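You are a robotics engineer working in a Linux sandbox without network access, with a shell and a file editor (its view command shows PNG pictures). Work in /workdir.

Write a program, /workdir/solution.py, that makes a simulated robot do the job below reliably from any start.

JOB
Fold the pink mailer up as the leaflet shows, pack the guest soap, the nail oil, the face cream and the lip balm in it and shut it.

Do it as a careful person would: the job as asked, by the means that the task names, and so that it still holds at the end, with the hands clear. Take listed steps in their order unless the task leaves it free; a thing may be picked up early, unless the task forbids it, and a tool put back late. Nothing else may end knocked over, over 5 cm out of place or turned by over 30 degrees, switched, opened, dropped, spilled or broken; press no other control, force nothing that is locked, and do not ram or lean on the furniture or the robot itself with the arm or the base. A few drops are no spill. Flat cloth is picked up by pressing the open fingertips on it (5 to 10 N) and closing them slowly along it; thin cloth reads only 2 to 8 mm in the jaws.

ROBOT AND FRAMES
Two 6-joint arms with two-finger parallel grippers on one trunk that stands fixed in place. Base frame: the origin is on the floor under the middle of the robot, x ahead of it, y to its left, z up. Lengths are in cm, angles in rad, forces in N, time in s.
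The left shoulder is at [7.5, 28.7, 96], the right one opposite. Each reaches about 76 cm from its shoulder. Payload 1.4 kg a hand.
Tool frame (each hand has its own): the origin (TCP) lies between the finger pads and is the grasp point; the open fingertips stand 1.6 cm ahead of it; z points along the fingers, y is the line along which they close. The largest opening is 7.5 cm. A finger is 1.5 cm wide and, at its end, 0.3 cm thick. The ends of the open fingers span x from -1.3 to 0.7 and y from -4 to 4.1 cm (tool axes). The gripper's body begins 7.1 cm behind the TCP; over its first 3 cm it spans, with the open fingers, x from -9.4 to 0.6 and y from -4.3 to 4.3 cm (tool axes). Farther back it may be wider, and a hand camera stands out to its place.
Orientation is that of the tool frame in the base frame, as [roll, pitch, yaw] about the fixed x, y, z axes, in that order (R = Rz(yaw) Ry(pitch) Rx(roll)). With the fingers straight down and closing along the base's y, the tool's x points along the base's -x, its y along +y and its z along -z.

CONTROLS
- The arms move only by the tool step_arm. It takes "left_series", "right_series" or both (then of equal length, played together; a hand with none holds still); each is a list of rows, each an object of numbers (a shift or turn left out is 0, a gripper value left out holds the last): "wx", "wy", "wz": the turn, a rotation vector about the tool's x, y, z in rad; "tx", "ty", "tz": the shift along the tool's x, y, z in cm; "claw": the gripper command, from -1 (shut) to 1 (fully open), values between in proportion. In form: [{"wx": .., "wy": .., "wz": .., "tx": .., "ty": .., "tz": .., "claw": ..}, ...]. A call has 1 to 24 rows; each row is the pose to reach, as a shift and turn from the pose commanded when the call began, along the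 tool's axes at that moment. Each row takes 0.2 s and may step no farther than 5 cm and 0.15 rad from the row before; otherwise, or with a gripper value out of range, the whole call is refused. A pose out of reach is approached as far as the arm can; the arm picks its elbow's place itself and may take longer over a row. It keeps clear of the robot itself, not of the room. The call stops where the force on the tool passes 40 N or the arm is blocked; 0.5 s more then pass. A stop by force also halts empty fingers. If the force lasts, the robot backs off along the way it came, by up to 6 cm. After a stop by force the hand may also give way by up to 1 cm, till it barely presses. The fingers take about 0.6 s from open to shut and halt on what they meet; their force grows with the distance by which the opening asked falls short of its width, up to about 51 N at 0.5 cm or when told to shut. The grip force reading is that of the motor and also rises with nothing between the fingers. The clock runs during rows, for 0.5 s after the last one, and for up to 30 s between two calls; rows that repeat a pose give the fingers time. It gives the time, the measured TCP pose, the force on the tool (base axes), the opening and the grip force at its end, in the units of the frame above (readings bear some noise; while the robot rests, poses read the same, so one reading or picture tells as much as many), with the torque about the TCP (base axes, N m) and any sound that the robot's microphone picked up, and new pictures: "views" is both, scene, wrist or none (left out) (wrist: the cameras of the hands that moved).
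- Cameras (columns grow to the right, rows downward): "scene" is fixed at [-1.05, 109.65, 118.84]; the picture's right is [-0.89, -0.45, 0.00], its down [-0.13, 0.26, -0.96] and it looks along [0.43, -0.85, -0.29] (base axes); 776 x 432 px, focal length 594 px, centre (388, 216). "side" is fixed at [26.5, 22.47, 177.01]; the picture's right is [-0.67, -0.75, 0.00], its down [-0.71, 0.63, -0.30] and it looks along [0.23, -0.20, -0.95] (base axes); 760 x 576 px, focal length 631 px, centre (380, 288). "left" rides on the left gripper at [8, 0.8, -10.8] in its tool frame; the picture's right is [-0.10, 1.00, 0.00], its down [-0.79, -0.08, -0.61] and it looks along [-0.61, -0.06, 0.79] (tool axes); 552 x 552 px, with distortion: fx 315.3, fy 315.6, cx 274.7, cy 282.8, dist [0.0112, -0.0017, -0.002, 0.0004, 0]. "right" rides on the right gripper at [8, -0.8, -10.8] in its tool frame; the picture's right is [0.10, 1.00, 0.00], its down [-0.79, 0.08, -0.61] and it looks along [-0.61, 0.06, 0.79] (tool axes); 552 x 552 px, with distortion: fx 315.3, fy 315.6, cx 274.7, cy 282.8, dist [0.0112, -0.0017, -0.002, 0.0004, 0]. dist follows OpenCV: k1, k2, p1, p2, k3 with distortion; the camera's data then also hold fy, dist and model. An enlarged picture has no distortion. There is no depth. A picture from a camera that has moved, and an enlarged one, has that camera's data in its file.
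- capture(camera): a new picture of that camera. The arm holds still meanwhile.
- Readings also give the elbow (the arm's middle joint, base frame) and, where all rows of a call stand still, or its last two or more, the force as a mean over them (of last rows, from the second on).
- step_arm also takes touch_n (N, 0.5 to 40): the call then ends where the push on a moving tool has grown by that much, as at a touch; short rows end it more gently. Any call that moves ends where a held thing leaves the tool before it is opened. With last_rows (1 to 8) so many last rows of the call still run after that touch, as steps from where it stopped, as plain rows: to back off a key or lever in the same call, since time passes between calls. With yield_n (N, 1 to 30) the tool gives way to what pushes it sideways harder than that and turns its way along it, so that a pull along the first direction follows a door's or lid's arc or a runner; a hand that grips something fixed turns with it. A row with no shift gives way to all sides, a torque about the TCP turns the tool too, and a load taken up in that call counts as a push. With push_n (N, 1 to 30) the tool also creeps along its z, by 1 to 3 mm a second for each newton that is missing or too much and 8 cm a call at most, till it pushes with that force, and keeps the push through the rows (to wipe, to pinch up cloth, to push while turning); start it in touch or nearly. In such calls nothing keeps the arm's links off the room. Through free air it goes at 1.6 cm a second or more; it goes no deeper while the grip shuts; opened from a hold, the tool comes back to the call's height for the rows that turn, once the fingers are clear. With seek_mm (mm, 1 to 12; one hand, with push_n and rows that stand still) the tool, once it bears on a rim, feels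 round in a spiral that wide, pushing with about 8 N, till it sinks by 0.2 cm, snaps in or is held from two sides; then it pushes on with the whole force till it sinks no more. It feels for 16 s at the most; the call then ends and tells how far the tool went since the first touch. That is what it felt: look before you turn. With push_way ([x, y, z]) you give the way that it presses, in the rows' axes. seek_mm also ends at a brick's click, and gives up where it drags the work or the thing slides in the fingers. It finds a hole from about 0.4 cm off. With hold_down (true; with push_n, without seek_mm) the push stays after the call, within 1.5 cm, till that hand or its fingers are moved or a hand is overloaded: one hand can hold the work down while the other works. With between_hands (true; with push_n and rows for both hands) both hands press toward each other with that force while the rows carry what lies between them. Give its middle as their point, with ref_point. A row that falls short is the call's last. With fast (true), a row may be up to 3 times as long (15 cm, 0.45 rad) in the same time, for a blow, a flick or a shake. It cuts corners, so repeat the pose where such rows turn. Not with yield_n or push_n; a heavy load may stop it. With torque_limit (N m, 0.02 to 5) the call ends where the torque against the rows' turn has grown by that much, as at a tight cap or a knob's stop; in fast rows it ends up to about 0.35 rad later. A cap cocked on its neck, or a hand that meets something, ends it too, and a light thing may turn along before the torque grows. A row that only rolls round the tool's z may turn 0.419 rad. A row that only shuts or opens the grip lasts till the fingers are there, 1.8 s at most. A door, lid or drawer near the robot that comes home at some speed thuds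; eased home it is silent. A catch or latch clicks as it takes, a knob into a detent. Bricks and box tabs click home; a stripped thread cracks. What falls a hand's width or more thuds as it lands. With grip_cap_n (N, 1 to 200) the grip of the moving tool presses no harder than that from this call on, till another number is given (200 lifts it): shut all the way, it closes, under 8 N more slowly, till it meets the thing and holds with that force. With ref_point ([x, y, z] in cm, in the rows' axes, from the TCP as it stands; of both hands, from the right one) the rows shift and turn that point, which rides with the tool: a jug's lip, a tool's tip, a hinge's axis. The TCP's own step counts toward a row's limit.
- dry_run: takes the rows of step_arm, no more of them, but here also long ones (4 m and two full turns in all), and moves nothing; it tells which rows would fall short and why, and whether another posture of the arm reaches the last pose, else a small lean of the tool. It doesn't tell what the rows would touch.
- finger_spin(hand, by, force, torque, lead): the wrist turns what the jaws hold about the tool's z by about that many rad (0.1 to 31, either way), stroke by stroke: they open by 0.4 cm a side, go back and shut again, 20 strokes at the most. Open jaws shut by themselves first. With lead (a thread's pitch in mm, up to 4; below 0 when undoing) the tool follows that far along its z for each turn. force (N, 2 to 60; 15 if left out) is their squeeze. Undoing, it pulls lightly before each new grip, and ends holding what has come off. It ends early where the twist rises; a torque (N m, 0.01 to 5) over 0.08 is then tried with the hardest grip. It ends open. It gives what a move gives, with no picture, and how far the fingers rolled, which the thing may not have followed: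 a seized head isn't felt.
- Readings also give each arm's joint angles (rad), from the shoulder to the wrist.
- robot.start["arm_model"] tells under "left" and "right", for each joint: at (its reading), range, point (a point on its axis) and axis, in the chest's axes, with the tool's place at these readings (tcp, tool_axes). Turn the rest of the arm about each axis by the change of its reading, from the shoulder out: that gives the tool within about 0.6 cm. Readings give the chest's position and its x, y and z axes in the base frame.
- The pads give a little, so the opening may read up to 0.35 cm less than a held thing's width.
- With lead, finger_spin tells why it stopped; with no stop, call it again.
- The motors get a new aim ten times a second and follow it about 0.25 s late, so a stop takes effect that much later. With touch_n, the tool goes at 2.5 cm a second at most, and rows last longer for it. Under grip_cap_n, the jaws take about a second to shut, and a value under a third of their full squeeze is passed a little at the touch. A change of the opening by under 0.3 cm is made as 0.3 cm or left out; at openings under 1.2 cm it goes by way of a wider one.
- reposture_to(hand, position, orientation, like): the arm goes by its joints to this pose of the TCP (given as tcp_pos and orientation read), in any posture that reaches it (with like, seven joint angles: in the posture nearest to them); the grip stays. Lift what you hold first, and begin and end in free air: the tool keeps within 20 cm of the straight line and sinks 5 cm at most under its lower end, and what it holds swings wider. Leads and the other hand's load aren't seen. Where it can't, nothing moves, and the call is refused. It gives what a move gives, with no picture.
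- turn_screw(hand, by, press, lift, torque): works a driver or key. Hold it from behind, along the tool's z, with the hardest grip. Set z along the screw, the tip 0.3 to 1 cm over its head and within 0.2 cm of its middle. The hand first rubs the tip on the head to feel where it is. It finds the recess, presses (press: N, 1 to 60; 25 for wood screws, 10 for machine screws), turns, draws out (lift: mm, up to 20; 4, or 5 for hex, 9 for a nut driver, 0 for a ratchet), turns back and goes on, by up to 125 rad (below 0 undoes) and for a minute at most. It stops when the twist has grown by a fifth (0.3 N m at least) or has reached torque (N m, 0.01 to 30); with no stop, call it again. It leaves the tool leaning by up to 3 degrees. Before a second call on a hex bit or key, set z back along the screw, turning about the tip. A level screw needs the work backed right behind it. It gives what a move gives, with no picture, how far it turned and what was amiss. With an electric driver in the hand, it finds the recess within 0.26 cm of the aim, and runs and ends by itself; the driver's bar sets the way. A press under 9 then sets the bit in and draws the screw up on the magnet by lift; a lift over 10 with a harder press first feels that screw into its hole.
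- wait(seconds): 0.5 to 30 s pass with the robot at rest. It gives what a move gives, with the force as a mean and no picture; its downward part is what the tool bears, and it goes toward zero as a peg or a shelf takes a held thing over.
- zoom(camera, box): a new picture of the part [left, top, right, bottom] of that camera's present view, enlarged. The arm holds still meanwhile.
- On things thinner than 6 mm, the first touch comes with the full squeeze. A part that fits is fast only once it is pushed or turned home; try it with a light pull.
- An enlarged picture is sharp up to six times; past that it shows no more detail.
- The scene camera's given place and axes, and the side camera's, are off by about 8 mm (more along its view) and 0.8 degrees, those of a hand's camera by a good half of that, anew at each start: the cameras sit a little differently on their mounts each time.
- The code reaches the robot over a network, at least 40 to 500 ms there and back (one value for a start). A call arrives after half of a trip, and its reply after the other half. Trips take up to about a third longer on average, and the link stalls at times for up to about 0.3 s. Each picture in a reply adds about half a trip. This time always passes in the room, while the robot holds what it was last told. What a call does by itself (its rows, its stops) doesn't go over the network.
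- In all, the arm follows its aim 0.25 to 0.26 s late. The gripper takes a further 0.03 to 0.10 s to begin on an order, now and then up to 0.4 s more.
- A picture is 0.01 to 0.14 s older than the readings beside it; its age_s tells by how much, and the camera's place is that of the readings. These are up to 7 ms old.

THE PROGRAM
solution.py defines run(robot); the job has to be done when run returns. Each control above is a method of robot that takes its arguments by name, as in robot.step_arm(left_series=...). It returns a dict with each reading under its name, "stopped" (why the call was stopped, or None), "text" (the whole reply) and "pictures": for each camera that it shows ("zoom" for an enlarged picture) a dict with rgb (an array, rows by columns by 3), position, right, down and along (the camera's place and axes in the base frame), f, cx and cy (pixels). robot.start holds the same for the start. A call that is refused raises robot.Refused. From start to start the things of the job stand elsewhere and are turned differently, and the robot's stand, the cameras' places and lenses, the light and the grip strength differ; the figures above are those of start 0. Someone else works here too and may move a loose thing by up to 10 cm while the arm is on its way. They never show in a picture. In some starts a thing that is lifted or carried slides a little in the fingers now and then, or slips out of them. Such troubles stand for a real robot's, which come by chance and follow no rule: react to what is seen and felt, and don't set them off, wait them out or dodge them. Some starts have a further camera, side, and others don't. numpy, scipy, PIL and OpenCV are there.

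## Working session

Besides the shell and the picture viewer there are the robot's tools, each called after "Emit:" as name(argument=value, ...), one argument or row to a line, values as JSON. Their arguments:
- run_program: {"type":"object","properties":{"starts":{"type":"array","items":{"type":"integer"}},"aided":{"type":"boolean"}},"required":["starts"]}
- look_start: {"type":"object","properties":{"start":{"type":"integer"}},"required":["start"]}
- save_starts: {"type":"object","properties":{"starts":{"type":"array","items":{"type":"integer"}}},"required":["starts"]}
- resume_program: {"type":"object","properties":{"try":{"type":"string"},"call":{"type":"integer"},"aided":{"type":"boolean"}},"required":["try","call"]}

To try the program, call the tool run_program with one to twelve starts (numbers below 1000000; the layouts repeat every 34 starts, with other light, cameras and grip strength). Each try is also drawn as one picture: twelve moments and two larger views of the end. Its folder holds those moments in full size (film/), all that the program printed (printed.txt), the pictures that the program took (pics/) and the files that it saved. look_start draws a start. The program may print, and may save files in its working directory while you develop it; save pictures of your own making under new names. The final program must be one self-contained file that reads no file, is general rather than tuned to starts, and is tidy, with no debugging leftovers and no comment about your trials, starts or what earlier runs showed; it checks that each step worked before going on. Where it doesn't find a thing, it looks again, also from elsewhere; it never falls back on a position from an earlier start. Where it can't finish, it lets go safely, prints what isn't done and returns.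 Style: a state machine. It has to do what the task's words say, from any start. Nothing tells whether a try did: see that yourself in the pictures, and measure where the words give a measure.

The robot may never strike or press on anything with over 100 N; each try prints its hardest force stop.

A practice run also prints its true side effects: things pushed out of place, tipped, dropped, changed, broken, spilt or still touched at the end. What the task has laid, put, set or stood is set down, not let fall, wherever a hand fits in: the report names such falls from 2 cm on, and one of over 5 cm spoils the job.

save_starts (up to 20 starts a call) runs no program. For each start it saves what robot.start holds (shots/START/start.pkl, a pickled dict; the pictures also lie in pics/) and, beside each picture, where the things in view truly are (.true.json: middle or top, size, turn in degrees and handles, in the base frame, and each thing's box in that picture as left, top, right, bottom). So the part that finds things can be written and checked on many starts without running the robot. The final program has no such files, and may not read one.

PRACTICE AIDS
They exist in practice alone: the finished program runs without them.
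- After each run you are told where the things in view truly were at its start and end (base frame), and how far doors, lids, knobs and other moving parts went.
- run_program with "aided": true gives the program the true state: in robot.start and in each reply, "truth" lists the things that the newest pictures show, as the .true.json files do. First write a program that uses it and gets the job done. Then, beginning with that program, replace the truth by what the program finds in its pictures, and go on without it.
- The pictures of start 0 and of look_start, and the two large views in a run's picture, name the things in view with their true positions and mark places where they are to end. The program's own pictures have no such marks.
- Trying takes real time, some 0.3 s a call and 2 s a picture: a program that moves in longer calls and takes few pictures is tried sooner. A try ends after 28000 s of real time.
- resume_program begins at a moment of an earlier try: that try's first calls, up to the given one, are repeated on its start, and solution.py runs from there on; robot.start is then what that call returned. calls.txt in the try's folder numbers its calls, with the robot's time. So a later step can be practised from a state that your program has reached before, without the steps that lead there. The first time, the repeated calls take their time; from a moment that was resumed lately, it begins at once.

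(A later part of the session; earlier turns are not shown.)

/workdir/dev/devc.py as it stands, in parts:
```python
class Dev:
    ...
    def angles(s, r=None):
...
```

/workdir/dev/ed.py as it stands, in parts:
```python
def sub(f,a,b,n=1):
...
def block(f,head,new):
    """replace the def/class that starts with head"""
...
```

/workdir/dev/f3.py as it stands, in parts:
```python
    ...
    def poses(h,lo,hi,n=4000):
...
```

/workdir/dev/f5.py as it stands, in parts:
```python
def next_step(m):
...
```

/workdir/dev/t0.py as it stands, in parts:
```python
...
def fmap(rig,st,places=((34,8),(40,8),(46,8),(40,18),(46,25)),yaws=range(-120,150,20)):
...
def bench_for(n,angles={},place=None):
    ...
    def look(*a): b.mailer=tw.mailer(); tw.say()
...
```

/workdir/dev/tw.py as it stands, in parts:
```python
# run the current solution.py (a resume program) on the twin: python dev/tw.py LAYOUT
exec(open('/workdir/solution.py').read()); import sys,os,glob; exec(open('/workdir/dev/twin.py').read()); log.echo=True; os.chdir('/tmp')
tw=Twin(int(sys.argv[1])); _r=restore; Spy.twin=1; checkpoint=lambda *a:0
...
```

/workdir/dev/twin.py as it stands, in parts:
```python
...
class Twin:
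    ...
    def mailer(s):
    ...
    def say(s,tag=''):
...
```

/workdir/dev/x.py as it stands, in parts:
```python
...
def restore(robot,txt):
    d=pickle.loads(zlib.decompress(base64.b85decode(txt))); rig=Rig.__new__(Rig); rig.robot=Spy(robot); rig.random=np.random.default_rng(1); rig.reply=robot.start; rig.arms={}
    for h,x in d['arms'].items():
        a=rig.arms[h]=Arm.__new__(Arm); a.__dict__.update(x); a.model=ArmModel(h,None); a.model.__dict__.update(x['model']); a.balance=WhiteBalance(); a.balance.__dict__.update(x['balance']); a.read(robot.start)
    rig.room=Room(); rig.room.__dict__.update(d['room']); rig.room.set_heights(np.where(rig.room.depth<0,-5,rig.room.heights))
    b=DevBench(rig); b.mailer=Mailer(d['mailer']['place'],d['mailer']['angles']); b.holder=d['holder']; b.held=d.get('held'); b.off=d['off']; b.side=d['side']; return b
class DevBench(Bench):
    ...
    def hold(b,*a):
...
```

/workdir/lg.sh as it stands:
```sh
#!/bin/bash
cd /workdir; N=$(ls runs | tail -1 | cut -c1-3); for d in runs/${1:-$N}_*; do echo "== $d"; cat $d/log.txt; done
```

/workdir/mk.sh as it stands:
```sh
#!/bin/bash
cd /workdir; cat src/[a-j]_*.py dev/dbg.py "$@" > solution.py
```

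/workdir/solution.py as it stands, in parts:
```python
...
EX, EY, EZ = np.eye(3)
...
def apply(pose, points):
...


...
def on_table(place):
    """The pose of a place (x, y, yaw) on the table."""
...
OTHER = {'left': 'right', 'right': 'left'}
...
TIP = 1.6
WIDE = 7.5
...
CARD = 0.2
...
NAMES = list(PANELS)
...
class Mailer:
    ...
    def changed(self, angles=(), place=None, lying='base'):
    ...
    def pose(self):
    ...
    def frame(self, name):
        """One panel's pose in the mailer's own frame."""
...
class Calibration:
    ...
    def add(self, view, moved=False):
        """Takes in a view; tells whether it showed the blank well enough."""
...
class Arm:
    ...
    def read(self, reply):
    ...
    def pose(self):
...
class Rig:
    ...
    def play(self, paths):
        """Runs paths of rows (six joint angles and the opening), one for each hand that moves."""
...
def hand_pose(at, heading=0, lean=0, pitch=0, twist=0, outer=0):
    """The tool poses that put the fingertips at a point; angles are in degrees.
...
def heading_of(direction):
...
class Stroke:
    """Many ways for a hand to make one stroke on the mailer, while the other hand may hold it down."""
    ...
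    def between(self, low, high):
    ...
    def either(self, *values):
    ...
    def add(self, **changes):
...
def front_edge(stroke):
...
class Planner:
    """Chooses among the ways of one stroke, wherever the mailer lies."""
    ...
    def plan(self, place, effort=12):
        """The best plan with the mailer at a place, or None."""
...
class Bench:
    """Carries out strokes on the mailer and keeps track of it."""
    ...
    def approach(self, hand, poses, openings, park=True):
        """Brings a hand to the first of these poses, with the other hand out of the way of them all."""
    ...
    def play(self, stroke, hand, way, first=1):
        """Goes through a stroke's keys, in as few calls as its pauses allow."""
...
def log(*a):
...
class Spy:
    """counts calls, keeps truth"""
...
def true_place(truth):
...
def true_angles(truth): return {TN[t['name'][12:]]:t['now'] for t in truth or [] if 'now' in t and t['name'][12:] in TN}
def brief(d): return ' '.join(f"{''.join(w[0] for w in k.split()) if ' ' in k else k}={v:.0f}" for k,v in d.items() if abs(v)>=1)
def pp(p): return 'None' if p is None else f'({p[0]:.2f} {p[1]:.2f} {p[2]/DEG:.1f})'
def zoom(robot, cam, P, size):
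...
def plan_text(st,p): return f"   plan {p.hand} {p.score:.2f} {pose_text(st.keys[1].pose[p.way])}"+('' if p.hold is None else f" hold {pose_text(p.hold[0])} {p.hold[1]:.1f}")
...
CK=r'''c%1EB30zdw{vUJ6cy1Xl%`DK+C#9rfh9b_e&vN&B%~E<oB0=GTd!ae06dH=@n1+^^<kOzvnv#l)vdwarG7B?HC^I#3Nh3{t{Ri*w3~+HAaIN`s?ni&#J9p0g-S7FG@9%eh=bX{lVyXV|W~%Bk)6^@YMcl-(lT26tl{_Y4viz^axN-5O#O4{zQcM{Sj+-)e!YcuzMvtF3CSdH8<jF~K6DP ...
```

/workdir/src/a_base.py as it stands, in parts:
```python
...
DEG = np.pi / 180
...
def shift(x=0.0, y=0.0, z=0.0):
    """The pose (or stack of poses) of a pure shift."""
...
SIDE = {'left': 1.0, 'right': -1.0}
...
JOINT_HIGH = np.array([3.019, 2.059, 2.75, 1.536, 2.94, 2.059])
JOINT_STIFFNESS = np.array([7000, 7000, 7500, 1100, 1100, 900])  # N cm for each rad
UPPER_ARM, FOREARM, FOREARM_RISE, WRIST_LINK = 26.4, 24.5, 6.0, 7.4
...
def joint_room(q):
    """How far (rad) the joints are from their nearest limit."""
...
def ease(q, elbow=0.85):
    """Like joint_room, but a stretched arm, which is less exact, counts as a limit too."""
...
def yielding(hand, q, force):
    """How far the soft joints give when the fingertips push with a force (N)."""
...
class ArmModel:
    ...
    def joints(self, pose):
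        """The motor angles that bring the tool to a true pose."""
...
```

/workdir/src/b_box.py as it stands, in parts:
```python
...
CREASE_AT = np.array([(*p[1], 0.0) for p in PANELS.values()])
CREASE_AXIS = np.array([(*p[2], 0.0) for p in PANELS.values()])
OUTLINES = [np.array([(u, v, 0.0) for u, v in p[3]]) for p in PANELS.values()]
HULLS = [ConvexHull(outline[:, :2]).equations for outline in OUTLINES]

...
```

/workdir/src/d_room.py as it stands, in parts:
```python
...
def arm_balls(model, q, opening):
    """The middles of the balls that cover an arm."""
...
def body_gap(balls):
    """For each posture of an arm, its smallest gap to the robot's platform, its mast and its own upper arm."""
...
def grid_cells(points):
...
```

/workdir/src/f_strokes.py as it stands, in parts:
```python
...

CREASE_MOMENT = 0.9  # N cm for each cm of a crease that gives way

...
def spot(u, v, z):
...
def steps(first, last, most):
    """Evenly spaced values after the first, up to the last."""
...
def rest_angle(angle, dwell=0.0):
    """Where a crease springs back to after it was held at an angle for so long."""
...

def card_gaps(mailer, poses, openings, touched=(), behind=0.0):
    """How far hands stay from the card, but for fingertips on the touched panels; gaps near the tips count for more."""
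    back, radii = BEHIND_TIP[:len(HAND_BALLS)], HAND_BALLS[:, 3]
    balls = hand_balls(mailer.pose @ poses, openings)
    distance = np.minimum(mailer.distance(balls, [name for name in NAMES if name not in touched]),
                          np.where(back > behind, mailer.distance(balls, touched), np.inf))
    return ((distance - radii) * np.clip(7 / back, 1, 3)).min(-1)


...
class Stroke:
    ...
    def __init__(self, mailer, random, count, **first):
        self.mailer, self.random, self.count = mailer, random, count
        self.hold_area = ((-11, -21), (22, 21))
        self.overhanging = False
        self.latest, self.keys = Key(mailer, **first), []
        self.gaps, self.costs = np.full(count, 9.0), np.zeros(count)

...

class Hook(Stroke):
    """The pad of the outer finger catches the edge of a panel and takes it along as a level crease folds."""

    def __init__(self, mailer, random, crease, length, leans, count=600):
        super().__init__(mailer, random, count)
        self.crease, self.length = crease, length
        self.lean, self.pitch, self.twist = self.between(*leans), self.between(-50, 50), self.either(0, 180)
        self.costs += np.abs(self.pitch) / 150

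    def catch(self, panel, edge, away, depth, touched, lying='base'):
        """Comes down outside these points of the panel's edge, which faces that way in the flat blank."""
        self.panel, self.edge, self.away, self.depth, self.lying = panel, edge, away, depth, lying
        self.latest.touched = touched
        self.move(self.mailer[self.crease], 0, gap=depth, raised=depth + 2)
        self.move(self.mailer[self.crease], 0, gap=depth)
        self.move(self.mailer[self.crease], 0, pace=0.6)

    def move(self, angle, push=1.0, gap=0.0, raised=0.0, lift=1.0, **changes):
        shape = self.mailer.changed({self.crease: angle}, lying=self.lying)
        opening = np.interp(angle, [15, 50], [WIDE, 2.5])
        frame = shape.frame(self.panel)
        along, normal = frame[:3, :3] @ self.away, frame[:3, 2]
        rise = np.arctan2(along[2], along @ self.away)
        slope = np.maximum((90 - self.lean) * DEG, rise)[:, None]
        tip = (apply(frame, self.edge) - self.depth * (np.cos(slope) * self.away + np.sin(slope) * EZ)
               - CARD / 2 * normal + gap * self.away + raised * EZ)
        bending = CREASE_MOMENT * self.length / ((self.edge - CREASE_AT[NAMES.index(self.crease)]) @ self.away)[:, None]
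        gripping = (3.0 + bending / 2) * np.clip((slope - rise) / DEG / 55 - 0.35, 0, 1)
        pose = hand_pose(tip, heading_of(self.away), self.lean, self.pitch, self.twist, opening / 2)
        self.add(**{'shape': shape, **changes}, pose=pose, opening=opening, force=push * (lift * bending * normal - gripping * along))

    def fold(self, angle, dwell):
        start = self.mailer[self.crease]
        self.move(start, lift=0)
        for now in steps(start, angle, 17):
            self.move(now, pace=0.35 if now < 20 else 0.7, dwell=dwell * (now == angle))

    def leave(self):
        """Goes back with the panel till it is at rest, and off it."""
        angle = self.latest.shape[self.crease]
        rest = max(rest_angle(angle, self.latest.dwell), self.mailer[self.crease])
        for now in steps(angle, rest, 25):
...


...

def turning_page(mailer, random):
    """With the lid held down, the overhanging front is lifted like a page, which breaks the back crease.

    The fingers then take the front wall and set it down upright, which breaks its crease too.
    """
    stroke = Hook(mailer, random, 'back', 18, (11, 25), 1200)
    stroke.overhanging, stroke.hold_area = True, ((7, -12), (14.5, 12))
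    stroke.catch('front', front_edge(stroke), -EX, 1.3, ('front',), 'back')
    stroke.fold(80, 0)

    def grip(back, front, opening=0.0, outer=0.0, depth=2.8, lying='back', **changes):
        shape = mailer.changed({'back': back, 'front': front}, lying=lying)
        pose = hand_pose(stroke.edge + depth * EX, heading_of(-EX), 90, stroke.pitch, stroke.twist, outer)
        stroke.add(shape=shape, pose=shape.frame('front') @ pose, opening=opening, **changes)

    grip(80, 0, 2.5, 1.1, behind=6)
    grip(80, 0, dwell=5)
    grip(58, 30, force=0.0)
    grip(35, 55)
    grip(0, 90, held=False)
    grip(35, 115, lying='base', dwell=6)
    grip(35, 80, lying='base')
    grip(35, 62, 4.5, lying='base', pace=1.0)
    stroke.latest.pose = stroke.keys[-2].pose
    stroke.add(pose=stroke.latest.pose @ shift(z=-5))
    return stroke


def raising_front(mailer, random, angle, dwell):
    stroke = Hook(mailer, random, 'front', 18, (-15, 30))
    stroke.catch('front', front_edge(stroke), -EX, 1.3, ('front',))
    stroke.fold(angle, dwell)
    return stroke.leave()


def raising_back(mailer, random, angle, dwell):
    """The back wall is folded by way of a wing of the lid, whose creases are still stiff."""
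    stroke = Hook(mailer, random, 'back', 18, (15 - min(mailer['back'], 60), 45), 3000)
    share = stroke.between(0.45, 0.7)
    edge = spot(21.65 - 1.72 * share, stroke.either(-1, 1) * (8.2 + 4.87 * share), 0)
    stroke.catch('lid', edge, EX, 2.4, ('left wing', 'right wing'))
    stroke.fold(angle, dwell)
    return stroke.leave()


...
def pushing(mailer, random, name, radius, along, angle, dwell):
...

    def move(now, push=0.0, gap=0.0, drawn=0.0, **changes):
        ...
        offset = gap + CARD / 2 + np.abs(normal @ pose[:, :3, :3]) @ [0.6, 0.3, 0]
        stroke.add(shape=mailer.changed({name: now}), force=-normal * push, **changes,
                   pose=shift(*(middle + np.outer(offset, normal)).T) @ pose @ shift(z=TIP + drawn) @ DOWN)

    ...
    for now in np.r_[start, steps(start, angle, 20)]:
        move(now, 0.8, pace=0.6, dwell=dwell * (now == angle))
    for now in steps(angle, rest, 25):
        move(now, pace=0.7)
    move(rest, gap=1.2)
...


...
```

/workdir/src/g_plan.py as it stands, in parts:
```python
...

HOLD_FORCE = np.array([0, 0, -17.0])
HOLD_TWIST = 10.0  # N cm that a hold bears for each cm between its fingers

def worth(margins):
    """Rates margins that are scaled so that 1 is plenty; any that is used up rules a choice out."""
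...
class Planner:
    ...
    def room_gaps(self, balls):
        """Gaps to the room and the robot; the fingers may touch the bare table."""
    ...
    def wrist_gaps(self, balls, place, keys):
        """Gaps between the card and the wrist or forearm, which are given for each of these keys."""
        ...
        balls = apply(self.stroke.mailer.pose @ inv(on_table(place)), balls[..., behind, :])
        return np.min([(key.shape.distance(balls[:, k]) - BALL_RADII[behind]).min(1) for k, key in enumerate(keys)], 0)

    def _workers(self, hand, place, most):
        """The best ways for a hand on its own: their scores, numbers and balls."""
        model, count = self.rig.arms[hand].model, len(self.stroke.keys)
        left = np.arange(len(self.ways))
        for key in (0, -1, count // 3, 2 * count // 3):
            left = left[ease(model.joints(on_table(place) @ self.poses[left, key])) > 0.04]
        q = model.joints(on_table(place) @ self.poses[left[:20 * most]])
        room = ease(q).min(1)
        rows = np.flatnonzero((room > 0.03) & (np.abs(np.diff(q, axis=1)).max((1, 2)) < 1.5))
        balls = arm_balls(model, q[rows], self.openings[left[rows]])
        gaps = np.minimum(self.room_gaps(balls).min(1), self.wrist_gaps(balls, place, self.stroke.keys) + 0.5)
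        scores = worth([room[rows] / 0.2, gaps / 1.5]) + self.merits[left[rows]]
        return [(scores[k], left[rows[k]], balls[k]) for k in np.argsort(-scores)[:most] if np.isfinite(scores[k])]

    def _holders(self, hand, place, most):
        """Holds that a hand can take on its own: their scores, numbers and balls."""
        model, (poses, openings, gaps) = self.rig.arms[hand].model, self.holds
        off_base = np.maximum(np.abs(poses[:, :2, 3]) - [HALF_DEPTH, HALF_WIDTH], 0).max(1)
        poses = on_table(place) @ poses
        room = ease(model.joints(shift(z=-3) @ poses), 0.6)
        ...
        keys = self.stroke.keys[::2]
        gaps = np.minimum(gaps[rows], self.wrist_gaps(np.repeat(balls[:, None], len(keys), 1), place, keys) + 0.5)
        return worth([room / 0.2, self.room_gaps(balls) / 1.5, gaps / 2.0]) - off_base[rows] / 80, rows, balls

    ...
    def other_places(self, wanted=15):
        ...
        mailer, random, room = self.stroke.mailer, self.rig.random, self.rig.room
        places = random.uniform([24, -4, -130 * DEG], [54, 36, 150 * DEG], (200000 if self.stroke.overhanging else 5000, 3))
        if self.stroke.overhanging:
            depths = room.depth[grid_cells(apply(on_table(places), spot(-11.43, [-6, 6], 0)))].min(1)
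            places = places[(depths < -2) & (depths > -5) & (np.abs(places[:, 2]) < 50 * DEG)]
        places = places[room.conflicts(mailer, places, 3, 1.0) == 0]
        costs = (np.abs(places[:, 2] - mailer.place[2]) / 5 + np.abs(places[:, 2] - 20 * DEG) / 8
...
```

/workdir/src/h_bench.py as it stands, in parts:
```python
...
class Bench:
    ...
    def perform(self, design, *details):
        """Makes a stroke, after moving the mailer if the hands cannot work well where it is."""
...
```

```bash
cd /workdir
cat > rs.sh <<'E'
#!/bin/bash
# ./rs.sh "RUN:CALL RUN:CALL" file...   builds a solution.py that resumes from one of these checkpoints
cd /workdir; L=$1; shift; ./mk.sh dev/x.py "$@"; echo "CK=[" >> solution.py
for k in $L; do echo "r'''$(cat runs/${k%:*}/ck$(printf %03d ${k#*:}).txt)'''," >> solution.py; done; echo "]" >> solution.py
E
python - <<'E'
exec(open('dev/ed.py').read())
sub('/workdir/dev/x.py',"d=pickle.loads(zlib.decompress(base64.b85decode(txt)));","d=min((pickle.loads(zlib.decompress(base64.b85decode(t))) for t in txt[:1 if Spy.twin else 99]),key=lambda d:sum(np.abs(x['q']-np.delete(robot.start[h+'_joint angles'],2)).sum() for h,x in d['arms'].items()));")
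sub('/workdir/dev/twin.py',"My=.6,","My=2.,")
E
cat > dev/f6.py <<'E'
def probing(mailer,random,H,down,lean,pace,split):
    st=Stroke(mailer,random,400); pitch,twist=st.between(-25,25),st.either(0,180); st.costs+=np.abs(pitch)/60
    crease,panel,lying,edge,away='back','front','back',front_edge(st),-EX; st.hold_area=((9,-12),(13,12))
    def move(now,f,gap=0.,up=0.,**k):
        shape=mailer.changed({crease:now},lying=lying); tip=apply(shape.frame(panel),edge)-CARD/2*EZ+gap*away+up*EZ
        st.add(shape=shape,pose=hand_pose(tip,heading_of(away),lean,pitch,twist,WIDE/2),opening=WIDE,force=-f[0]*away+f[1]*EZ,touched=NAMES,**k)
    if split is None: move(0,(0,0),-6,5)
    move(0,(0,0),.7,2.5); move(0,(0,0),.7,0,pace=.7); move(0,(0,-2.5),.7); move(0,(2.5,-2.5),pace=.4); move(0,(H,-down),pace=.8,dwell=.1); move(0,(H,0),pace=pace)
    move(12,(H,.5),pace=pace,dwell=.1); move(0,(H,0),pace=.8); move(0,(0,0),pace=1.5); move(0,(0,0),.7,2.5)
    return st
def main(robot):
    b=restore(robot,CK); rig=b.rig; out=[]
    def follow(hand,poses,openings,forces=(0,0,0)):
        Bench.follow(b,hand,poses,openings,forces)
        if not b.watch: return
        tip=(poses[-1]@[0,0,TIP,1])[:3]; out.append(np.round(((b.rig.arms[hand].pose@[0,0,TIP,1])[:3]-tip)@b.mailer.pose[:3,:3],2)[::2])
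        if len(out)==1:
            out.append(np.round(rig.reply[hand+'_wrist_force']@b.mailer.pose[:3,:3])[::2]); return
        T=zoom(rig.robot,'scene',tip-3.7*b.mailer.pose[:3,0]*(len(out)==3),14 if len(out)==3 else 40)['truth']; p=true_place(T); out.append(brief(true_angles(T)))
        if len(out)>4 and p is not None: P=b.off@on_table(p); follow.place=np.array([*P[:2,3],np.arctan2(P[1,0],P[0,0])])
    b.follow=follow; follow.place=b.mailer.place; b.watch=1
    S=lambda *a: probing(b.mailer,np.random.default_rng(3),*a)
    st=S(9,3,6,.4,None); P=Planner(rig,st); p=P.plan(b.mailer.place); st=S(9,3,6,.4,0)
    log(plan_text(st,p)); b.hold(OTHER[p.hand],*p.hold); b.approach(p.hand,b.mailer.pose@st.keys[0].pose[p.way][None],WIDE)
    for H,down,lean,pace in itertools.product((7,10),(2.5,6),(5,12),(.5,2)):
        out.clear(); b.play(S(H,down,lean,pace,0),p.hand,p.way); d=follow.place-b.mailer.place; b.mailer=b.mailer.changed(place=follow.place)
        log(rig.robot.n,(H,down,lean,pace),*out[:4],pp(d) if np.abs(d*[1,1,15]).max()>.25 else '')
E
./rs.sh "013_start4:43 030_start0:44 030_start2:44" dev/f6.py; timeout 550 python dev/tw.py 4 2>&1 | cut -c1-170 | tail -32
```

```text
   plan left -0.73 [-8.4,4.9,0.4] up[-1,0,10] cam[0,-10,0] hold [11.1,2.4,0.6] up[-3,-6,7] cam[-3,-6,-7] 4.8
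8 (7, 2.5, 5, 0.5) [0.1  0.05] [0. 0.] [0.14 0.02] front=4 back=10 
13 (7, 2.5, 5, 2) [0.1  0.05] [0. 0.] [0.12 0.07] front=4 back=10 
18 (7, 2.5, 12, 0.5) [0.07 0.13] [0. 0.] [6.38 3.39]  
23 (7, 2.5, 12, 2) [0.07 0.14] [0. 0.] [0.1  0.05] front=4 back=10 
28 (7, 6, 5, 0.5) [-0.77 -0.08] [0. 0.] [0.11 0.02] front=4 back=10 
33 (7, 6, 5, 2) [-0.77 -0.08] [0. 0.] [0.14 0.09] front=4 back=10 
38 (7, 6, 12, 0.5) [-0.71 -0.04] [0. 0.] [5.56 2.82]  
43 (7, 6, 12, 2) [-0.72 -0.04] [0. 0.] [0.22 0.1 ] front=4 back=10 
48 (10, 2.5, 5, 0.5) [0.09 0.06] [0. 0.] [0.17 0.11] front=5 back=10 
53 (10, 2.5, 5, 2) [0.12 0.05] [0. 0.] [0.18 0.17] front=5 back=10 
58 (10, 2.5, 12, 0.5) [0.11 0.14] [0. 0.] [9.09 5.39]  
63 (10, 2.5, 12, 2) [0.11 0.14] [0. 0.] [0.17 0.13] front=5 back=10 
68 (10, 6, 5, 0.5) [0.1  0.04] [0. 0.] [0.18 0.11] front=5 back=10 
73 (10, 6, 5, 2) [0.1  0.04] [0. 0.] [0.17 0.16] front=5 back=10 
78 (10, 6, 12, 0.5) [0.09 0.12] [0. 0.] [7.73 4.22]  
83 (10, 6, 12, 2) [0.1  0.12] [0. 0.] [0.17 0.13] front=5 back=10 
```

Emit:
resume_program(
  try="013_start4",
  call=43,
  aided=true,
)

```text
start 4: the program ran to its end; ended at 227 s after 84 calls; force stops 0; side effects: gift back is still touched; gift lid is still touched; picture: runs/032_start4/film.png
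truly, at the start (base frame, cm): pink mailer middle [42.2, 14.6, 74.1], turned -95.0 degrees; guest soap middle [43.9, -30.7, 75.6], turned 105.0 degrees; pink mailer inside top [42.6, 14.6, 74.3], turned -95.0 degrees; nail oil middle [51.5, -20.0, 75.8], turned 105.0 degrees; face cream middle [41.7, -22.2, 75.9], turned 105.0 degrees; lip balm middle [53.7, -28.4, 75.4], turned 105.0 degrees; pink mailer front wall middle [33.7, 15.3, 74.1], turned to 0.0 degrees (shut 90.0, open 0.0); pink mailer right front ear middle [32.9, 3.8, 74.1], turned to -0.0 degrees (shut 90.0, open 0.0); pink mailer right outer wall middle [41.3, 2.4, 74.1], turned to -0.0 degrees (shut 90.0, open 0.0); pink mailer right wall top middle [41.0, -0.9, 74.1], turned to 0.0 degrees (shut 90.0, open 0.0); pink mailer left front ear middle [34.8, 26.7, 74.1], turned to -0.0 degrees (shut 90.0, open 0.0); pink mailer right inner wall middle [40.7, -4.0, 74.1], turned to 0.0 degrees (shut 90.0, open 0.0); pink mailer back wall middle [50.8, 13.9, 74.1], turned to -0.0 degrees (shut 90.0, open 0.0); pink mailer right back ear middle [49.7, 2.5, 74.1], turned to 0.0 degrees (shut 90.0, open 0.0); pink mailer left outer wall middle [43.2, 26.8, 74.1], turned to -0.0 degrees (shut 90.0, open 0.0); pink mailer left wall top middle [43.5, 30.0, 74.1], turned to 0.0 degrees (shut 90.0, open 0.0)
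truly, at the end (base frame, cm): pink mailer middle [44.1, 14.6, 74.2], turned -97.0 degrees; guest soap middle [43.9, -30.7, 75.6], turned 105.0 degrees; pink mailer inside top [44.5, 14.6, 74.3], turned -97.0 degrees; nail oil middle [51.5, -20.0, 75.8], turned 105.0 degrees; face cream middle [41.7, -22.2, 75.9], turned 105.0 degrees; lip balm middle [53.7, -28.4, 75.4], turned 105.0 degrees; pink mailer back wall middle [52.6, 13.5, 74.1], turned to 0.1 degrees (shut 90.0, open 0.0); pink mailer front wall middle [35.6, 15.7, 74.2], turned to 1.3 degrees (shut 90.0, open 0.0); pink mailer lid middle [60.9, 12.5, 74.1], turned to 0.0 degrees (shut 90.0, open 0.0); pink mailer left front ear middle [37.2, 27.1, 74.2], turned to 0.0 degrees (shut 90.0, open 0.0); pink mailer left back ear middle [53.9, 24.9, 74.2], turned to 0.1 degrees (shut 90.0, open 0.0); pink mailer left lid wing middle [62.3, 22.7, 74.2], turned to 0.2 degrees (shut 90.0, open 0.0); pink mailer right back ear middle [50.9, 2.2, 74.2], turned to 0.0 degrees (shut 90.0, open 0.0); pink mailer left outer wall middle [45.6, 26.8, 74.2], turned to 0.9 degrees (shut 90.0, open 0.0); pink mailer right lid wing middle [59.6, 2.2, 74.2], turned to 0.1 degrees (shut 90.0, open 0.0); pink mailer left wall top middle [46.0, 30.0, 74.3], turned to -0.0 degrees (shut 90.0, open 0.0)
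truly, parts that move: pink mailer front wall turns from 90 (shut) to 0 (open) degrees: 0 at the start, -0.1 to 5.3 on the way, 1.3 at the end; pink mailer right front ear turns from 90 (shut) to 0 (open) degrees: -0 at the start, -0 to -0 on the way, -0 at the end; pink mailer right outer wall turns from 90 (shut) to 0 (open) degrees: -0 at the start, -0 to -0 on the way, 0 at the end; pink mailer right wall top turns from 90 (shut) to 0 (open) degrees: 0 at the start, 0 to 0 on the way, 0 at the end; pink mailer left front ear turns from 90 (shut) to 0 (open) degrees: -0 at the start, -0 to -0 on the way, 0 at the end; pink mailer right inner wall turns from 90 (shut) to 0 (open) degrees: 0 at the start, 0 to 0 on the way, 0 at the end; pink mailer back wall turns from 90 (shut) to 0 (open) degrees: -0 at the start, -0 to 12.4 on the way, 0.1 at the end; pink mailer right back ear turns from 90 (shut) to 0 (open) degrees: 0 at the start, 0 to 0 on the way, 0 at the end
```

Emit:
resume_program(
  try="030_start2",
  call=44,
  aided=true,
)

```text
start 2: the program ran to its end; ended at 239 s after 84 calls; force stops 0; side effects: gift is still touched; gift back is still touched; picture: runs/033_start2/film.png
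truly, at the start (base frame, cm): pink mailer middle [42.3, 26.3, 74.1], turned -96.0 degrees; guest soap middle [40.2, -17.2, 75.6], turned 58.0 degrees; pink mailer inside top [42.7, 26.3, 74.3], turned -96.0 degrees; nail oil middle [53.1, -15.4, 75.8], turned 58.0 degrees; face cream middle [44.7, -9.9, 75.9], turned 58.0 degrees; lip balm middle [48.5, -22.8, 75.4], turned 58.0 degrees; pink mailer right front ear middle [32.8, 15.8, 74.1], turned to -0.0 degrees (shut 90.0, open 0.0); pink mailer right wall top middle [40.7, 10.9, 74.1], turned to 0.0 degrees (shut 90.0, open 0.0); pink mailer right inner wall middle [40.4, 7.7, 74.1], turned to 0.0 degrees (shut 90.0, open 0.0); pink mailer right outer wall middle [41.1, 14.1, 74.1], turned to -0.0 degrees (shut 90.0, open 0.0); pink mailer front wall middle [33.9, 27.2, 74.1], turned to 0.0 degrees (shut 90.0, open 0.0); pink mailer right back ear middle [49.5, 14.0, 74.1], turned to 0.0 degrees (shut 90.0, open 0.0); pink mailer back wall middle [50.9, 25.4, 74.1], turned to -0.0 degrees (shut 90.0, open 0.0); pink mailer right lid wing middle [58.2, 14.2, 74.1], turned to 0.0 degrees (shut 90.0, open 0.0); pink mailer left front ear middle [35.2, 38.6, 74.1], turned to -0.0 degrees (shut 90.0, open 0.0); pink mailer left outer wall middle [43.6, 38.5, 74.1], turned to -0.0 degrees (shut 90.0, open 0.0)
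truly, at the end (base frame, cm): pink mailer middle [50.6, 25.8, 74.2], turned -107.0 degrees; guest soap middle [40.2, -17.2, 75.6], turned 58.0 degrees; pink mailer inside top [51.0, 25.6, 74.3], turned -107.0 degrees; nail oil middle [53.1, -15.4, 75.8], turned 58.0 degrees; face cream middle [44.7, -9.9, 75.9], turned 58.0 degrees; lip balm middle [48.5, -22.8, 75.4], turned 58.0 degrees; pink mailer right back ear middle [55.3, 12.3, 74.2], turned to 0.2 degrees (shut 90.0, open 0.0); pink mailer front wall middle [42.5, 28.3, 74.2], turned to -0.0 degrees (shut 90.0, open 0.0); pink mailer right outer wall middle [47.0, 14.1, 74.2], turned to 0.4 degrees (shut 90.0, open 0.0); pink mailer right front ear middle [39.2, 17.3, 74.2], turned to 0.0 degrees (shut 90.0, open 0.0); pink mailer back wall middle [58.8, 23.3, 74.1], turned to -0.0 degrees (shut 90.0, open 0.0); pink mailer right wall top middle [46.1, 11.0, 74.2], turned to -0.0 degrees (shut 90.0, open 0.0); pink mailer right lid wing middle [63.9, 10.9, 74.2], turned to 0.2 degrees (shut 90.0, open 0.0); pink mailer right inner wall middle [45.1, 7.9, 74.2], turned to -0.0 degrees (shut 90.0, open 0.0); pink mailer lid middle [66.8, 20.8, 74.1], turned to 0.0 degrees (shut 90.0, open 0.0); pink mailer left front ear middle [45.9, 39.2, 74.2], turned to -0.0 degrees (shut 90.0, open 0.0)
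truly, parts that move: pink mailer right front ear turns from 90 (shut) to 0 (open) degrees: -0 at the start, -0 to -0 on the way, 0 at the end; pink mailer right wall top turns from 90 (shut) to 0 (open) degrees: 0 at the start, 0 to 0 on the way, -0 at the end; pink mailer right inner wall turns from 90 (shut) to 0 (open) degrees: 0 at the start, 0 to 0 on the way, -0 at the end; pink mailer right outer wall turns from 90 (shut) to 0 (open) degrees: -0 at the start, -0 to 2.3 on the way, 0.4 at the end; pink mailer front wall turns from 90 (shut) to 0 (open) degrees: 0 at the start, 0 to 5.3 on the way, -0 at the end; pink mailer right back ear turns from 90 (shut) to 0 (open) degrees: 0 at the start, 0 to 0.2 on the way, 0.2 at the end; pink mailer back wall turns from 90 (shut) to 0 (open) degrees: -0 at the start, -0 to 13.1 on the way, -0 at the end; pink mailer right lid wing turns from 90 (shut) to 0 (open) degrees: 0 at the start, 0 to 0.2 on the way, 0.2 at the end
```

```bash
cd /workdir; ./lg.sh 032 | cut -c1-200;  ./lg.sh 033 | cut -c1-200
```

```text
== runs/032_start4
   plan left -0.81 [-8.4,4.9,0.4] up[-1,0,10] cam[0,-10,0] hold [11.1,2.4,0.6] up[-3,-6,7] cam[-3,-6,-7] 4.8
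9 (7, 2.5, 5, 0.5) [0.44 0.11] [-6. -2.] [5.5  2.47]  
14 (7, 2.5, 5, 2) [ 0.33 -0.03] [-8. -1.] [0.4  0.27] back=12 front=4 
19 (7, 2.5, 12, 0.5) [ 0.33 -0.05] [-7. -1.] [0.4 0.2] back=11 front=4 
24 (7, 2.5, 12, 2) [0.41 0.27] [-8. -1.] [0.47 0.28] back=11 front=4 
29 (7, 6, 5, 0.5) [ 0.43 -0.15] [-8.  4.] [0.51 0.13] back=12 front=4 
34 (7, 6, 5, 2) [ 0.35 -0.17] [-7.  5.] [0.47 0.22] back=12 front=4 
39 (7, 6, 12, 0.5) [ 0.34 -0.08] [-6.  2.] [0.41 0.2 ] back=12 front=4 
44 (7, 6, 12, 2) [ 0.27 -0.09] [-7.  4.] [0.36 0.17] back=12 front=4 
49 (10, 2.5, 5, 0.5) [0.89 0.14] [-9. -0.] [1.01 0.37] back=12 front=5 (0.50 -0.02 -0.5)
54 (10, 2.5, 5, 2) [0.45 0.03] [-9. -1.] [0.73 0.36] back=12 front=5 
59 (10, 2.5, 12, 0.5) [0.49 0.29] [-9. -2.] [8.2  4.49]  
64 (10, 2.5, 12, 2) [0.43 0.02] [-8. -1.] [0.79 0.34] back=11 front=5 (0.30 -0.05 -0.6)
69 (10, 6, 5, 0.5) [ 0.48 -0.04] [-9.  0.] [0.61 0.3 ] back=12 front=5 lo=1 
74 (10, 6, 5, 2) [ 0.44 -0.09] [-9.  1.] [0.65 0.38] back=12 front=5 lo=1 
79 (10, 6, 12, 0.5) [0.41 0.15] [-7. -0.] [0.57 0.31] back=11 front=5 lo=1 
84 (10, 6, 12, 2) [0.38 0.2 ] [-10.   0.] [0.59 0.46] back=11 front=5 lo=1 
== runs/033_start2
   plan left -0.77 [-8.4,-4.3,0.4] up[-1,0,10] cam[0,-10,0] hold [11.8,-7.8,0.7] up[-2,-7,6] cam[-2,-6,-8] 6.4
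9 (7, 2.5, 5, 0.5) [ 0.37 -0.03] [-8.  0.] [0.44 0.25] front=4 back=11 
14 (7, 2.5, 5, 2) [0.57 0.08] [-7. -1.] [0.64 0.23] front=4 back=12 (0.38 0.15 -0.8)
19 (7, 2.5, 12, 0.5) [0.39 0.23] [-7. -0.] [0.47 0.28] front=4 back=11 
24 (7, 2.5, 12, 2) [0.47 0.26] [-5. -0.] [0.6  0.54] front=4 back=12 ro=1 (0.30 -0.03 -0.6)
29 (7, 6, 5, 0.5) [ 0.44 -0.02] [-7.  5.] [0.51 0.19] front=4 back=12 
34 (7, 6, 5, 2) [ 0.4  -0.06] [-7.  2.] [0.52 0.27] front=4 back=12 ro=1 (0.26 0.03 -0.2)
39 (7, 6, 12, 0.5) [ 0.24 -0.02] [-9.  7.] [0.3  0.07] front=4 back=11 ro=1 
44 (7, 6, 12, 2) [-0.17 -0.08] [-6.  6.] [0.5  0.44] front=4 back=12 ro=1 
49 (10, 2.5, 5, 0.5) [0.97 0.16] [-8. -1.] [1.86 0.68] front=5 back=12 ro=2 (1.58 -0.12 -1.3)
54 (10, 2.5, 5, 2) [1.07 0.36] [-9. -1.] [1.3  0.82] front=5 back=13 ro=2 (0.96 -0.08 -1.4)
59 (10, 2.5, 12, 0.5) [0.45 0.13] [-9. -1.] [0.86 0.5 ] front=5 back=12 ro=2 (0.68 0.02 -1.3)
64 (10, 2.5, 12, 2) [1.69 0.67] [-6. -0.] [5.91 2.96]  (1.66 -0.29 -2.2)
69 (10, 6, 5, 0.5) [ 0.34 -0.08] [-10.   1.] [7.67 3.6 ]  (1.13 -0.23 -0.7)
74 (10, 6, 5, 2) [ 0.37 -0.04] [-10.   0.] [7.46 4.01]  
79 (10, 6, 12, 0.5) [0.36 0.11] [-9. -0.] [7.73 4.24]  
84 (10, 6, 12, 2) [0.31 0.16] [-10.  -0.] [7.56 4.46]  
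```

```bash
cd /workdir
python - <<'E'
exec(open('dev/ed.py').read())
sub('b',"HULLS = [","""CREASE_LENGTH = {name: np.ptp(outline[np.abs((outline - at) @ np.cross(axis, EZ)) < 0.01] @ axis)
                 for name, outline, at, axis in list(zip(NAMES, OUTLINES, CREASE_AT, CREASE_AXIS))[1:]}
HULLS = [""")
sub('a',"JOINT_STIFFNESS = np.array([7000, 7000, 7500, 1100, 1100, 900])  # N cm for each rad",
"JOINT_STIFFNESS = np.array([6600, 6600, 7050, 1030, 1030, 850])  # N cm for each rad\nUNREAD_GIVE = 0.06  # the share of a joint's give that its motor does not see")
sub('f',"CREASE_MOMENT = 0.9","CREASE_MOMENT = 1.9")
block('f','class Hook','''
class Hook(Stroke):
    """The pad of the outer finger catches the edge of a panel and takes it along as a level crease folds."""

    def aim(self, crease, panel, edge, leans, pitches=(-50, 50), lying='base'):
        self.crease, self.panel, self.edge, self.lying = crease, panel, edge, lying
        self.away = np.cross(EZ, CREASE_AXIS[NAMES.index(crease)])
        self.lean, self.pitch, self.twist = self.between(*leans), self.between(*pitches), self.either(0, 180)
        self.costs += np.abs(self.pitch) / pitches[1] / 3

    def move(self, angle, depth, push=0.0, squeeze=None, down=0.0, gap=0.0, raised=0.0, **changes):
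        """The edge lies so deep on the pad, which pushes across the card, squeezes along it and presses down."""
        shape = self.mailer.changed({self.crease: angle}, lying=self.lying)
        opening = np.interp(angle, [15, 50], [WIDE, 2.5])
        frame = shape.frame(self.panel)
        along, normal = frame[:3, :3] @ self.away, frame[:3, 2]
        rise = np.arctan2(along[2], along @ self.away)
        slope = np.maximum((90 - self.lean) * DEG, rise)[:, None]
        tip = (apply(frame, self.edge) - depth * (np.cos(slope) * self.away + np.sin(slope) * EZ)
               - CARD / 2 * normal + gap * self.away + raised * EZ)
        lever = ((self.edge - CREASE_AT[NAMES.index(self.crease)]) @ self.away)[:, None] - depth * (slope == rise)
        push = push * CREASE_MOMENT * CREASE_LENGTH[self.crease] / lever
        if squeeze is None:
            squeeze = push * np.tan(np.maximum(slope - rise - 15 * DEG, 0))
        self.add(shape=shape, pose=hand_pose(tip, heading_of(self.away), self.lean, self.pitch, self.twist, opening / 2),
                 opening=opening, force=push * normal - squeeze * along - down * EZ, **changes)

    def fold(self, angle, depth, dwell):
        """Folds the crease to an angle, and goes back with it till it is at rest."""
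        start = self.mailer[self.crease]
        rest = max(rest_angle(angle, dwell), start)
        self.move(start, depth, gap=depth, raised=depth + 2)
        self.move(start, depth, gap=depth)
        for now in np.r_[start, steps(start, angle, 17)]:
            self.move(now, depth, effort(start, now), pace=0.7, dwell=dwell * (now == angle))
        for now in steps(angle, rest, 25):
            self.move(now, depth, effort(rest, now), pace=1.0)
        self.move(rest, depth, gap=2.0)
        self.move(rest, depth, gap=2.5, raised=depth + 2.5, pace=1.5)
        return self
''')
sub('f','''def card_gaps(''','''def effort(rest, angle):
    """The share of its full moment with which a crease that rests at one angle resists being held at another."""
    return np.clip((angle - rest) / (12 + 0.6 * rest), -1, 1)


def card_gaps(''')
block('f','def turning_page','''
def turning_page(mailer, random):
    """With the lid held down, the front is lifted like a page, which breaks the back crease.

    The fingers then take the front wall and set it down upright, which breaks its crease too.
    """
    stroke = Hook(mailer, random, 1200, touched=('front', 'base'))
    stroke.aim('back', 'front', front_edge(stroke), (6, 12), (-35, 35), 'back')
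    stroke.hold_area = ((8, -12), (14, 12))

    def grip(back, front, opening=0.0, outer=0.0, lying='back', **changes):
        shape = mailer.changed({'back': back, 'front': front}, lying=lying)
        pose = hand_pose(stroke.edge + 2.8 * EX, heading_of(-EX), 90, stroke.pitch, stroke.twist, outer)
        stroke.add(shape=shape, pose=shape.frame('front') @ pose, opening=opening, **changes)

    stroke.move(0, 0, gap=0.7, raised=2.5)
    stroke.move(0, 0, gap=0.7, pace=0.7)
    stroke.move(0, 0, gap=0.7, down=2.5)
    stroke.move(0, 0, squeeze=2.5, down=2.5, pace=0.4)
    stroke.move(0, 0, squeeze=7, down=5.5, pace=0.8, dwell=0.1)
    stroke.move(0, 0, squeeze=7, pace=1.5)
    stroke.move(12, 0, 1, squeeze=7)
    stroke.move(28, 0.3, 1, squeeze=6)
    stroke.move(44, 1.2, 1, squeeze=3, dwell=0.1)
    stroke.move(62, 2.0, 1, squeeze=1, pace=1.0)
    grip(78, 0, 2.5, 1.1, behind=6, force=[2, 0, 0])
    grip(78, 0, dwell=5)
    grip(58, 30, force=0.0)
    grip(35, 55)
    grip(0, 90, held=False)
    grip(35, 110, lying='base', dwell=6)
    grip(35, 80, lying='base')
    stroke.add(shape=mailer.changed({'back': 35, 'front': 60}), opening=4.5)
    stroke.add(pose=stroke.latest.pose @ shift(z=-5))
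    return stroke
''')
block('f','def raising_front','''
def raising_front(mailer, random, angle, dwell):
    stroke = Hook(mailer, random, 600, touched=('front',))
    stroke.aim('front', 'front', front_edge(stroke), (45 - min(mailer['front'], 60), 30))
    return stroke.fold(angle, 1.2, dwell)
''')
block('f','def raising_back','''
def raising_back(mailer, random, angle, dwell):
    """The back wall is folded by way of a wing of the lid, whose creases are still stiff."""
    stroke = Hook(mailer, random, 3000, touched=('left wing', 'right wing'))
    share = stroke.between(0.45, 0.7)
    edge = spot(21.65 - 1.72 * share, stroke.either(-1, 1) * (8.2 + 4.87 * share), 0)
    stroke.aim('back', 'lid', edge, (25 - min(mailer['back'], 60), 45))
    return stroke.fold(angle, 2.4, dwell)
''')
sub('f',"        self.overhanging = False\n","")
sub('f',"move(now, 0.8, pace=0.6, dwell=dwell * (now == angle))","move(now, effort(start, now), pace=0.6, dwell=dwell * (now == angle))")
sub('f',"        move(now, pace=0.7)","        move(now, effort(rest, now), pace=0.7)")
sub('f',"force=-normal * push, **changes,","**changes,\n                   force=-normal * abs(push) * CREASE_MOMENT * CREASE_LENGTH[name] / radius,")
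sub('g',"""(200000 if self.stroke.overhanging else 5000, 3))
        if self.stroke.overhanging:
            depths = room.depth[grid_cells(apply(on_table(places), spot(-11.43, [-6, 6], 0)))].min(1)
            places = places[(depths < -2) & (depths > -5) & (np.abs(places[:, 2]) < 50 * DEG)]
""","(5000, 3))\n")
block('g','def _workers','''
    def _workers(self, hand, place, most):
        """The best ways for a hand on its own: their scores, numbers and balls."""
        model, count = self.rig.arms[hand].model, len(self.stroke.keys)
        rows = np.arange(len(self.ways))
        for key in (0, -1, count // 3, 2 * count // 3):
            rows = rows[ease(model.joints(on_table(place) @ self.poses[rows, key])) > 0.04]
        rows = rows[:20 * most]
        q = model.joints(on_table(place) @ self.poses[rows])
        told = q + yielding(hand, q, self.forces[rows] @ on_table(place)[:3, :3].T)
        room = np.minimum(ease(q), joint_room(told) + 0.03).min(1)
        good = (room > 0.04) & (np.abs(np.diff(q, axis=1)).max((1, 2)) < 1.5)
        rows, room = rows[good], room[good]
        balls, told = (arm_balls(model, angles[good], self.openings[rows]) for angles in (q, told))
        gaps = np.min([self.room_gaps(balls).min(1), body_gap(told).min(1), self.wrist_gaps(balls, place, self.stroke.keys)], 0)
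        scores = worth([room / 0.2, gaps / 1.5]) + self.merits[rows]
        held = [key.held for key in self.stroke.keys]
        return [(scores[k], rows[k], np.r_[balls[k, held], told[k, held]]) for k in np.argsort(-scores)[:most] if np.isfinite(scores[k])]
''')
sub('g',"for k, key in enumerate(keys)], 0)","for k, key in enumerate(keys)], 0) + 0.5")
sub('g',"place, keys) + 0.5)","place, keys))")
sub('g',"HOLD_FORCE = np.array([0, 0, -17.0])\nHOLD_TWIST = 10.0","HOLD_FORCE = np.array([0, 0, -19.0])\nHOLD_TWIST = 11.0")
block('h','def follow','''
    def rows(self, hand, poses, openings, forces):
        q = self.rig.arms[hand].model.joints(poses)
        q = q + yielding(hand, q, forces)
        return np.c_[q, np.broadcast_to(openings, len(q))]

    def follow(self, hand, poses, openings, forces=np.zeros((1, 3))):
        """Moves a hand along poses at which it pushes with these forces; a hand that holds the card braces against them."""
        paths = {hand: self.rows(hand, poses, openings, forces)}
        if self.holder == OTHER[hand] and np.abs(forces).max() > 0:
            bracing = HOLD_FORCE - forces * [0.6, 0.6, 0]
            paths[self.holder] = self.rows(self.holder, self.held[None], self.rig.arms[self.holder].opening, bracing)
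        self.rig.play(paths)
''')
E
cat > /tmp/a.py <<'E'
exec(open('/workdir/dev/t0.py').read()); exec(open('/workdir/dev/f5.py').read())
n=int(sys.argv[1]); tw,rig,b=bench_for(n); tw.say(); t=time.time(); done=[]
while (s:=next_step(b.mailer)) and done.count(s)<(1 if s[0] is rolling_side else 2):
    print('--',s[0].__name__,s[1:],round(time.time()-t),flush=True); done.append(s); b.perform(*s); b.look()
E
(timeout 550 python /tmp/a.py 4 > /tmp/a4.txt 2>&1 &) ; timeout 550 python /tmp/a.py 18 > /tmp/a15.txt 2>&1; sleep 5; cut -c1-190 /tmp/a4.txt | tail -50; echo; cut -c1-190 /tmp/a15.txt | tail -50
```

```text
   6.2  (42.20 14.60 -5.0) tilt 0 
-- turning_page () 0

   6.4  (33.60 25.70 9.0) tilt 0 
-- turning_page () 0
Traceback (most recent call last):
  File "/tmp/a.py", line 4, in <module>
    print('--',s[0].__name__,s[1:],round(time.time()-t),flush=True); done.append(s); b.perform(*s); b.look()
                                                                                     ~~~~~~~~~^^^^
  File "/workdir/src/h_bench.py", line 173, in perform
    raise Trouble('the hands cannot get at the mailer')
Trouble: the hands cannot get at the mailer
```

```bash
cd /workdir && pkill -f /tmp/a.py; cat > /tmp/c.py <<'E'
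exec(open('/workdir/dev/t0.py').read())
tw,rig,b=bench_for(4)
st=turning_page(b.mailer,rig.random); P=Planner(rig,st); print(len(P.ways),len(P.holds[0]))
yaws=range(-60,80,15); print('       ',' '.join(f'{y:9d}' for y in yaws))
for x,y in ((36,8),(40,8),(44,8),(40,16),(44,16),(44,24)):
    row=[]
    for a in yaws:
        p=np.array([x,y,a*DEG]); w=[P._workers(h,p,4) for h in SIDE]; hs=[np.isfinite(P._holders(h,p,100)[0]).any() for h in ('right','left')]
        row.append('/'.join('   -' if not k else f'{-k[0][0]:3.1f}'+(' ' if h else 'x') for k,h in zip(w,hs)))
    print(x,f'{y:4d}',' '.join(row))
fmap(rig,st)
q=rig.arms['left'].model.joints(b.mailer.pose@P.poses[0]); print(np.c_[q,yielding('left',q,P.forces[0])][::2])
E
timeout 300 python /tmp/c.py
```

```text
866 3718
              -60       -45       -30       -15         0        15        30        45        60        75
36    8    -/   -    -/   -    -/   -    -/   -    -/   -    -/   -    -/   -    -/   -    -/   -    -/   -
40    8    -/   -    -/   -    -/   -    -/   -    -/   -    -/   -    -/   -    -/   -    -/   -    -/   -
44    8    -/   -    -/   -    -/   -    -/   -    -/   -    -/   -    -/   -    -/   -    -/   -    -/   -
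40   16    -/   -    -/   -    -/   -    -/   -    -/   -    -/   -    -/   -    -/   -    -/   -    -/   -
44   16    -/   -    -/   -    -/   -    -/   -    -/   -    -/   -    -/   -    -/   -    -/   -    -/   -
44   24    -/   -    -/   -    -/   -    -/   -    -/   -    -/   -    -/   -    -/   -    -/   -    -/   -
ways 866 / 1200 holds 3712 0.3s
          -120  -100   -80   -60   -40   -20     0    20    40    60    80   100   120   140
 34   8      -     -     -     -     -     -     -     -     -     -     -     -     -     -
 40   8      -     -     -     -     -     -     -     -     -     -     -     -     -     -
 46   8      -     -     -     -     -     -     -     -     -     -     -     -     -     -
 40  18      -     -     -     -     -     -     -     -     -     -     -     -     -     -
 46  25      -     -     -     -     -     -     -     -     -     -     -     -     -     -
1.6s
[[ 0.57  0.41  2.19  0.69  1.5  -1.1   0.    0.    0.    0.    0.    0.  ]
 [ 0.57  0.48  2.21  0.59  1.5  -1.1   0.    0.01  0.   -0.01 -0.01 -0.  ]
 [ 0.58  0.47  2.24  0.58  1.5  -1.09  0.01  0.04  0.05  0.11 -0.08  0.03]
 [ 0.57  0.37  2.19  0.73  1.5  -1.09  0.01  0.02  0.04  0.15 -0.07  0.04]
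 [ 0.49  0.41  1.81  1.08  1.51 -1.17  0.01  0.    0.01  0.08 -0.03  0.02]
 [ 0.21  0.39  1.71  0.84  1.59  1.69 -0.   -0.   -0.01 -0.05  0.01  0.01]
 [ 0.21  0.41  1.73  0.97  1.57  1.7   0.    0.    0.    0.    0.    0.  ]
 [ 0.23  0.45  2.1   0.59  1.57  1.72  0.    0.    0.    0.    0.    0.  ]
 [ 0.25  0.32  2.33  0.32  1.6   1.73  0.    0.    0.    0.    0.    0.  ]
 [ 0.26  0.15  2.29  0.52  1.6   1.74  0.    0.    0.    0.    0.    0.  ]]
```

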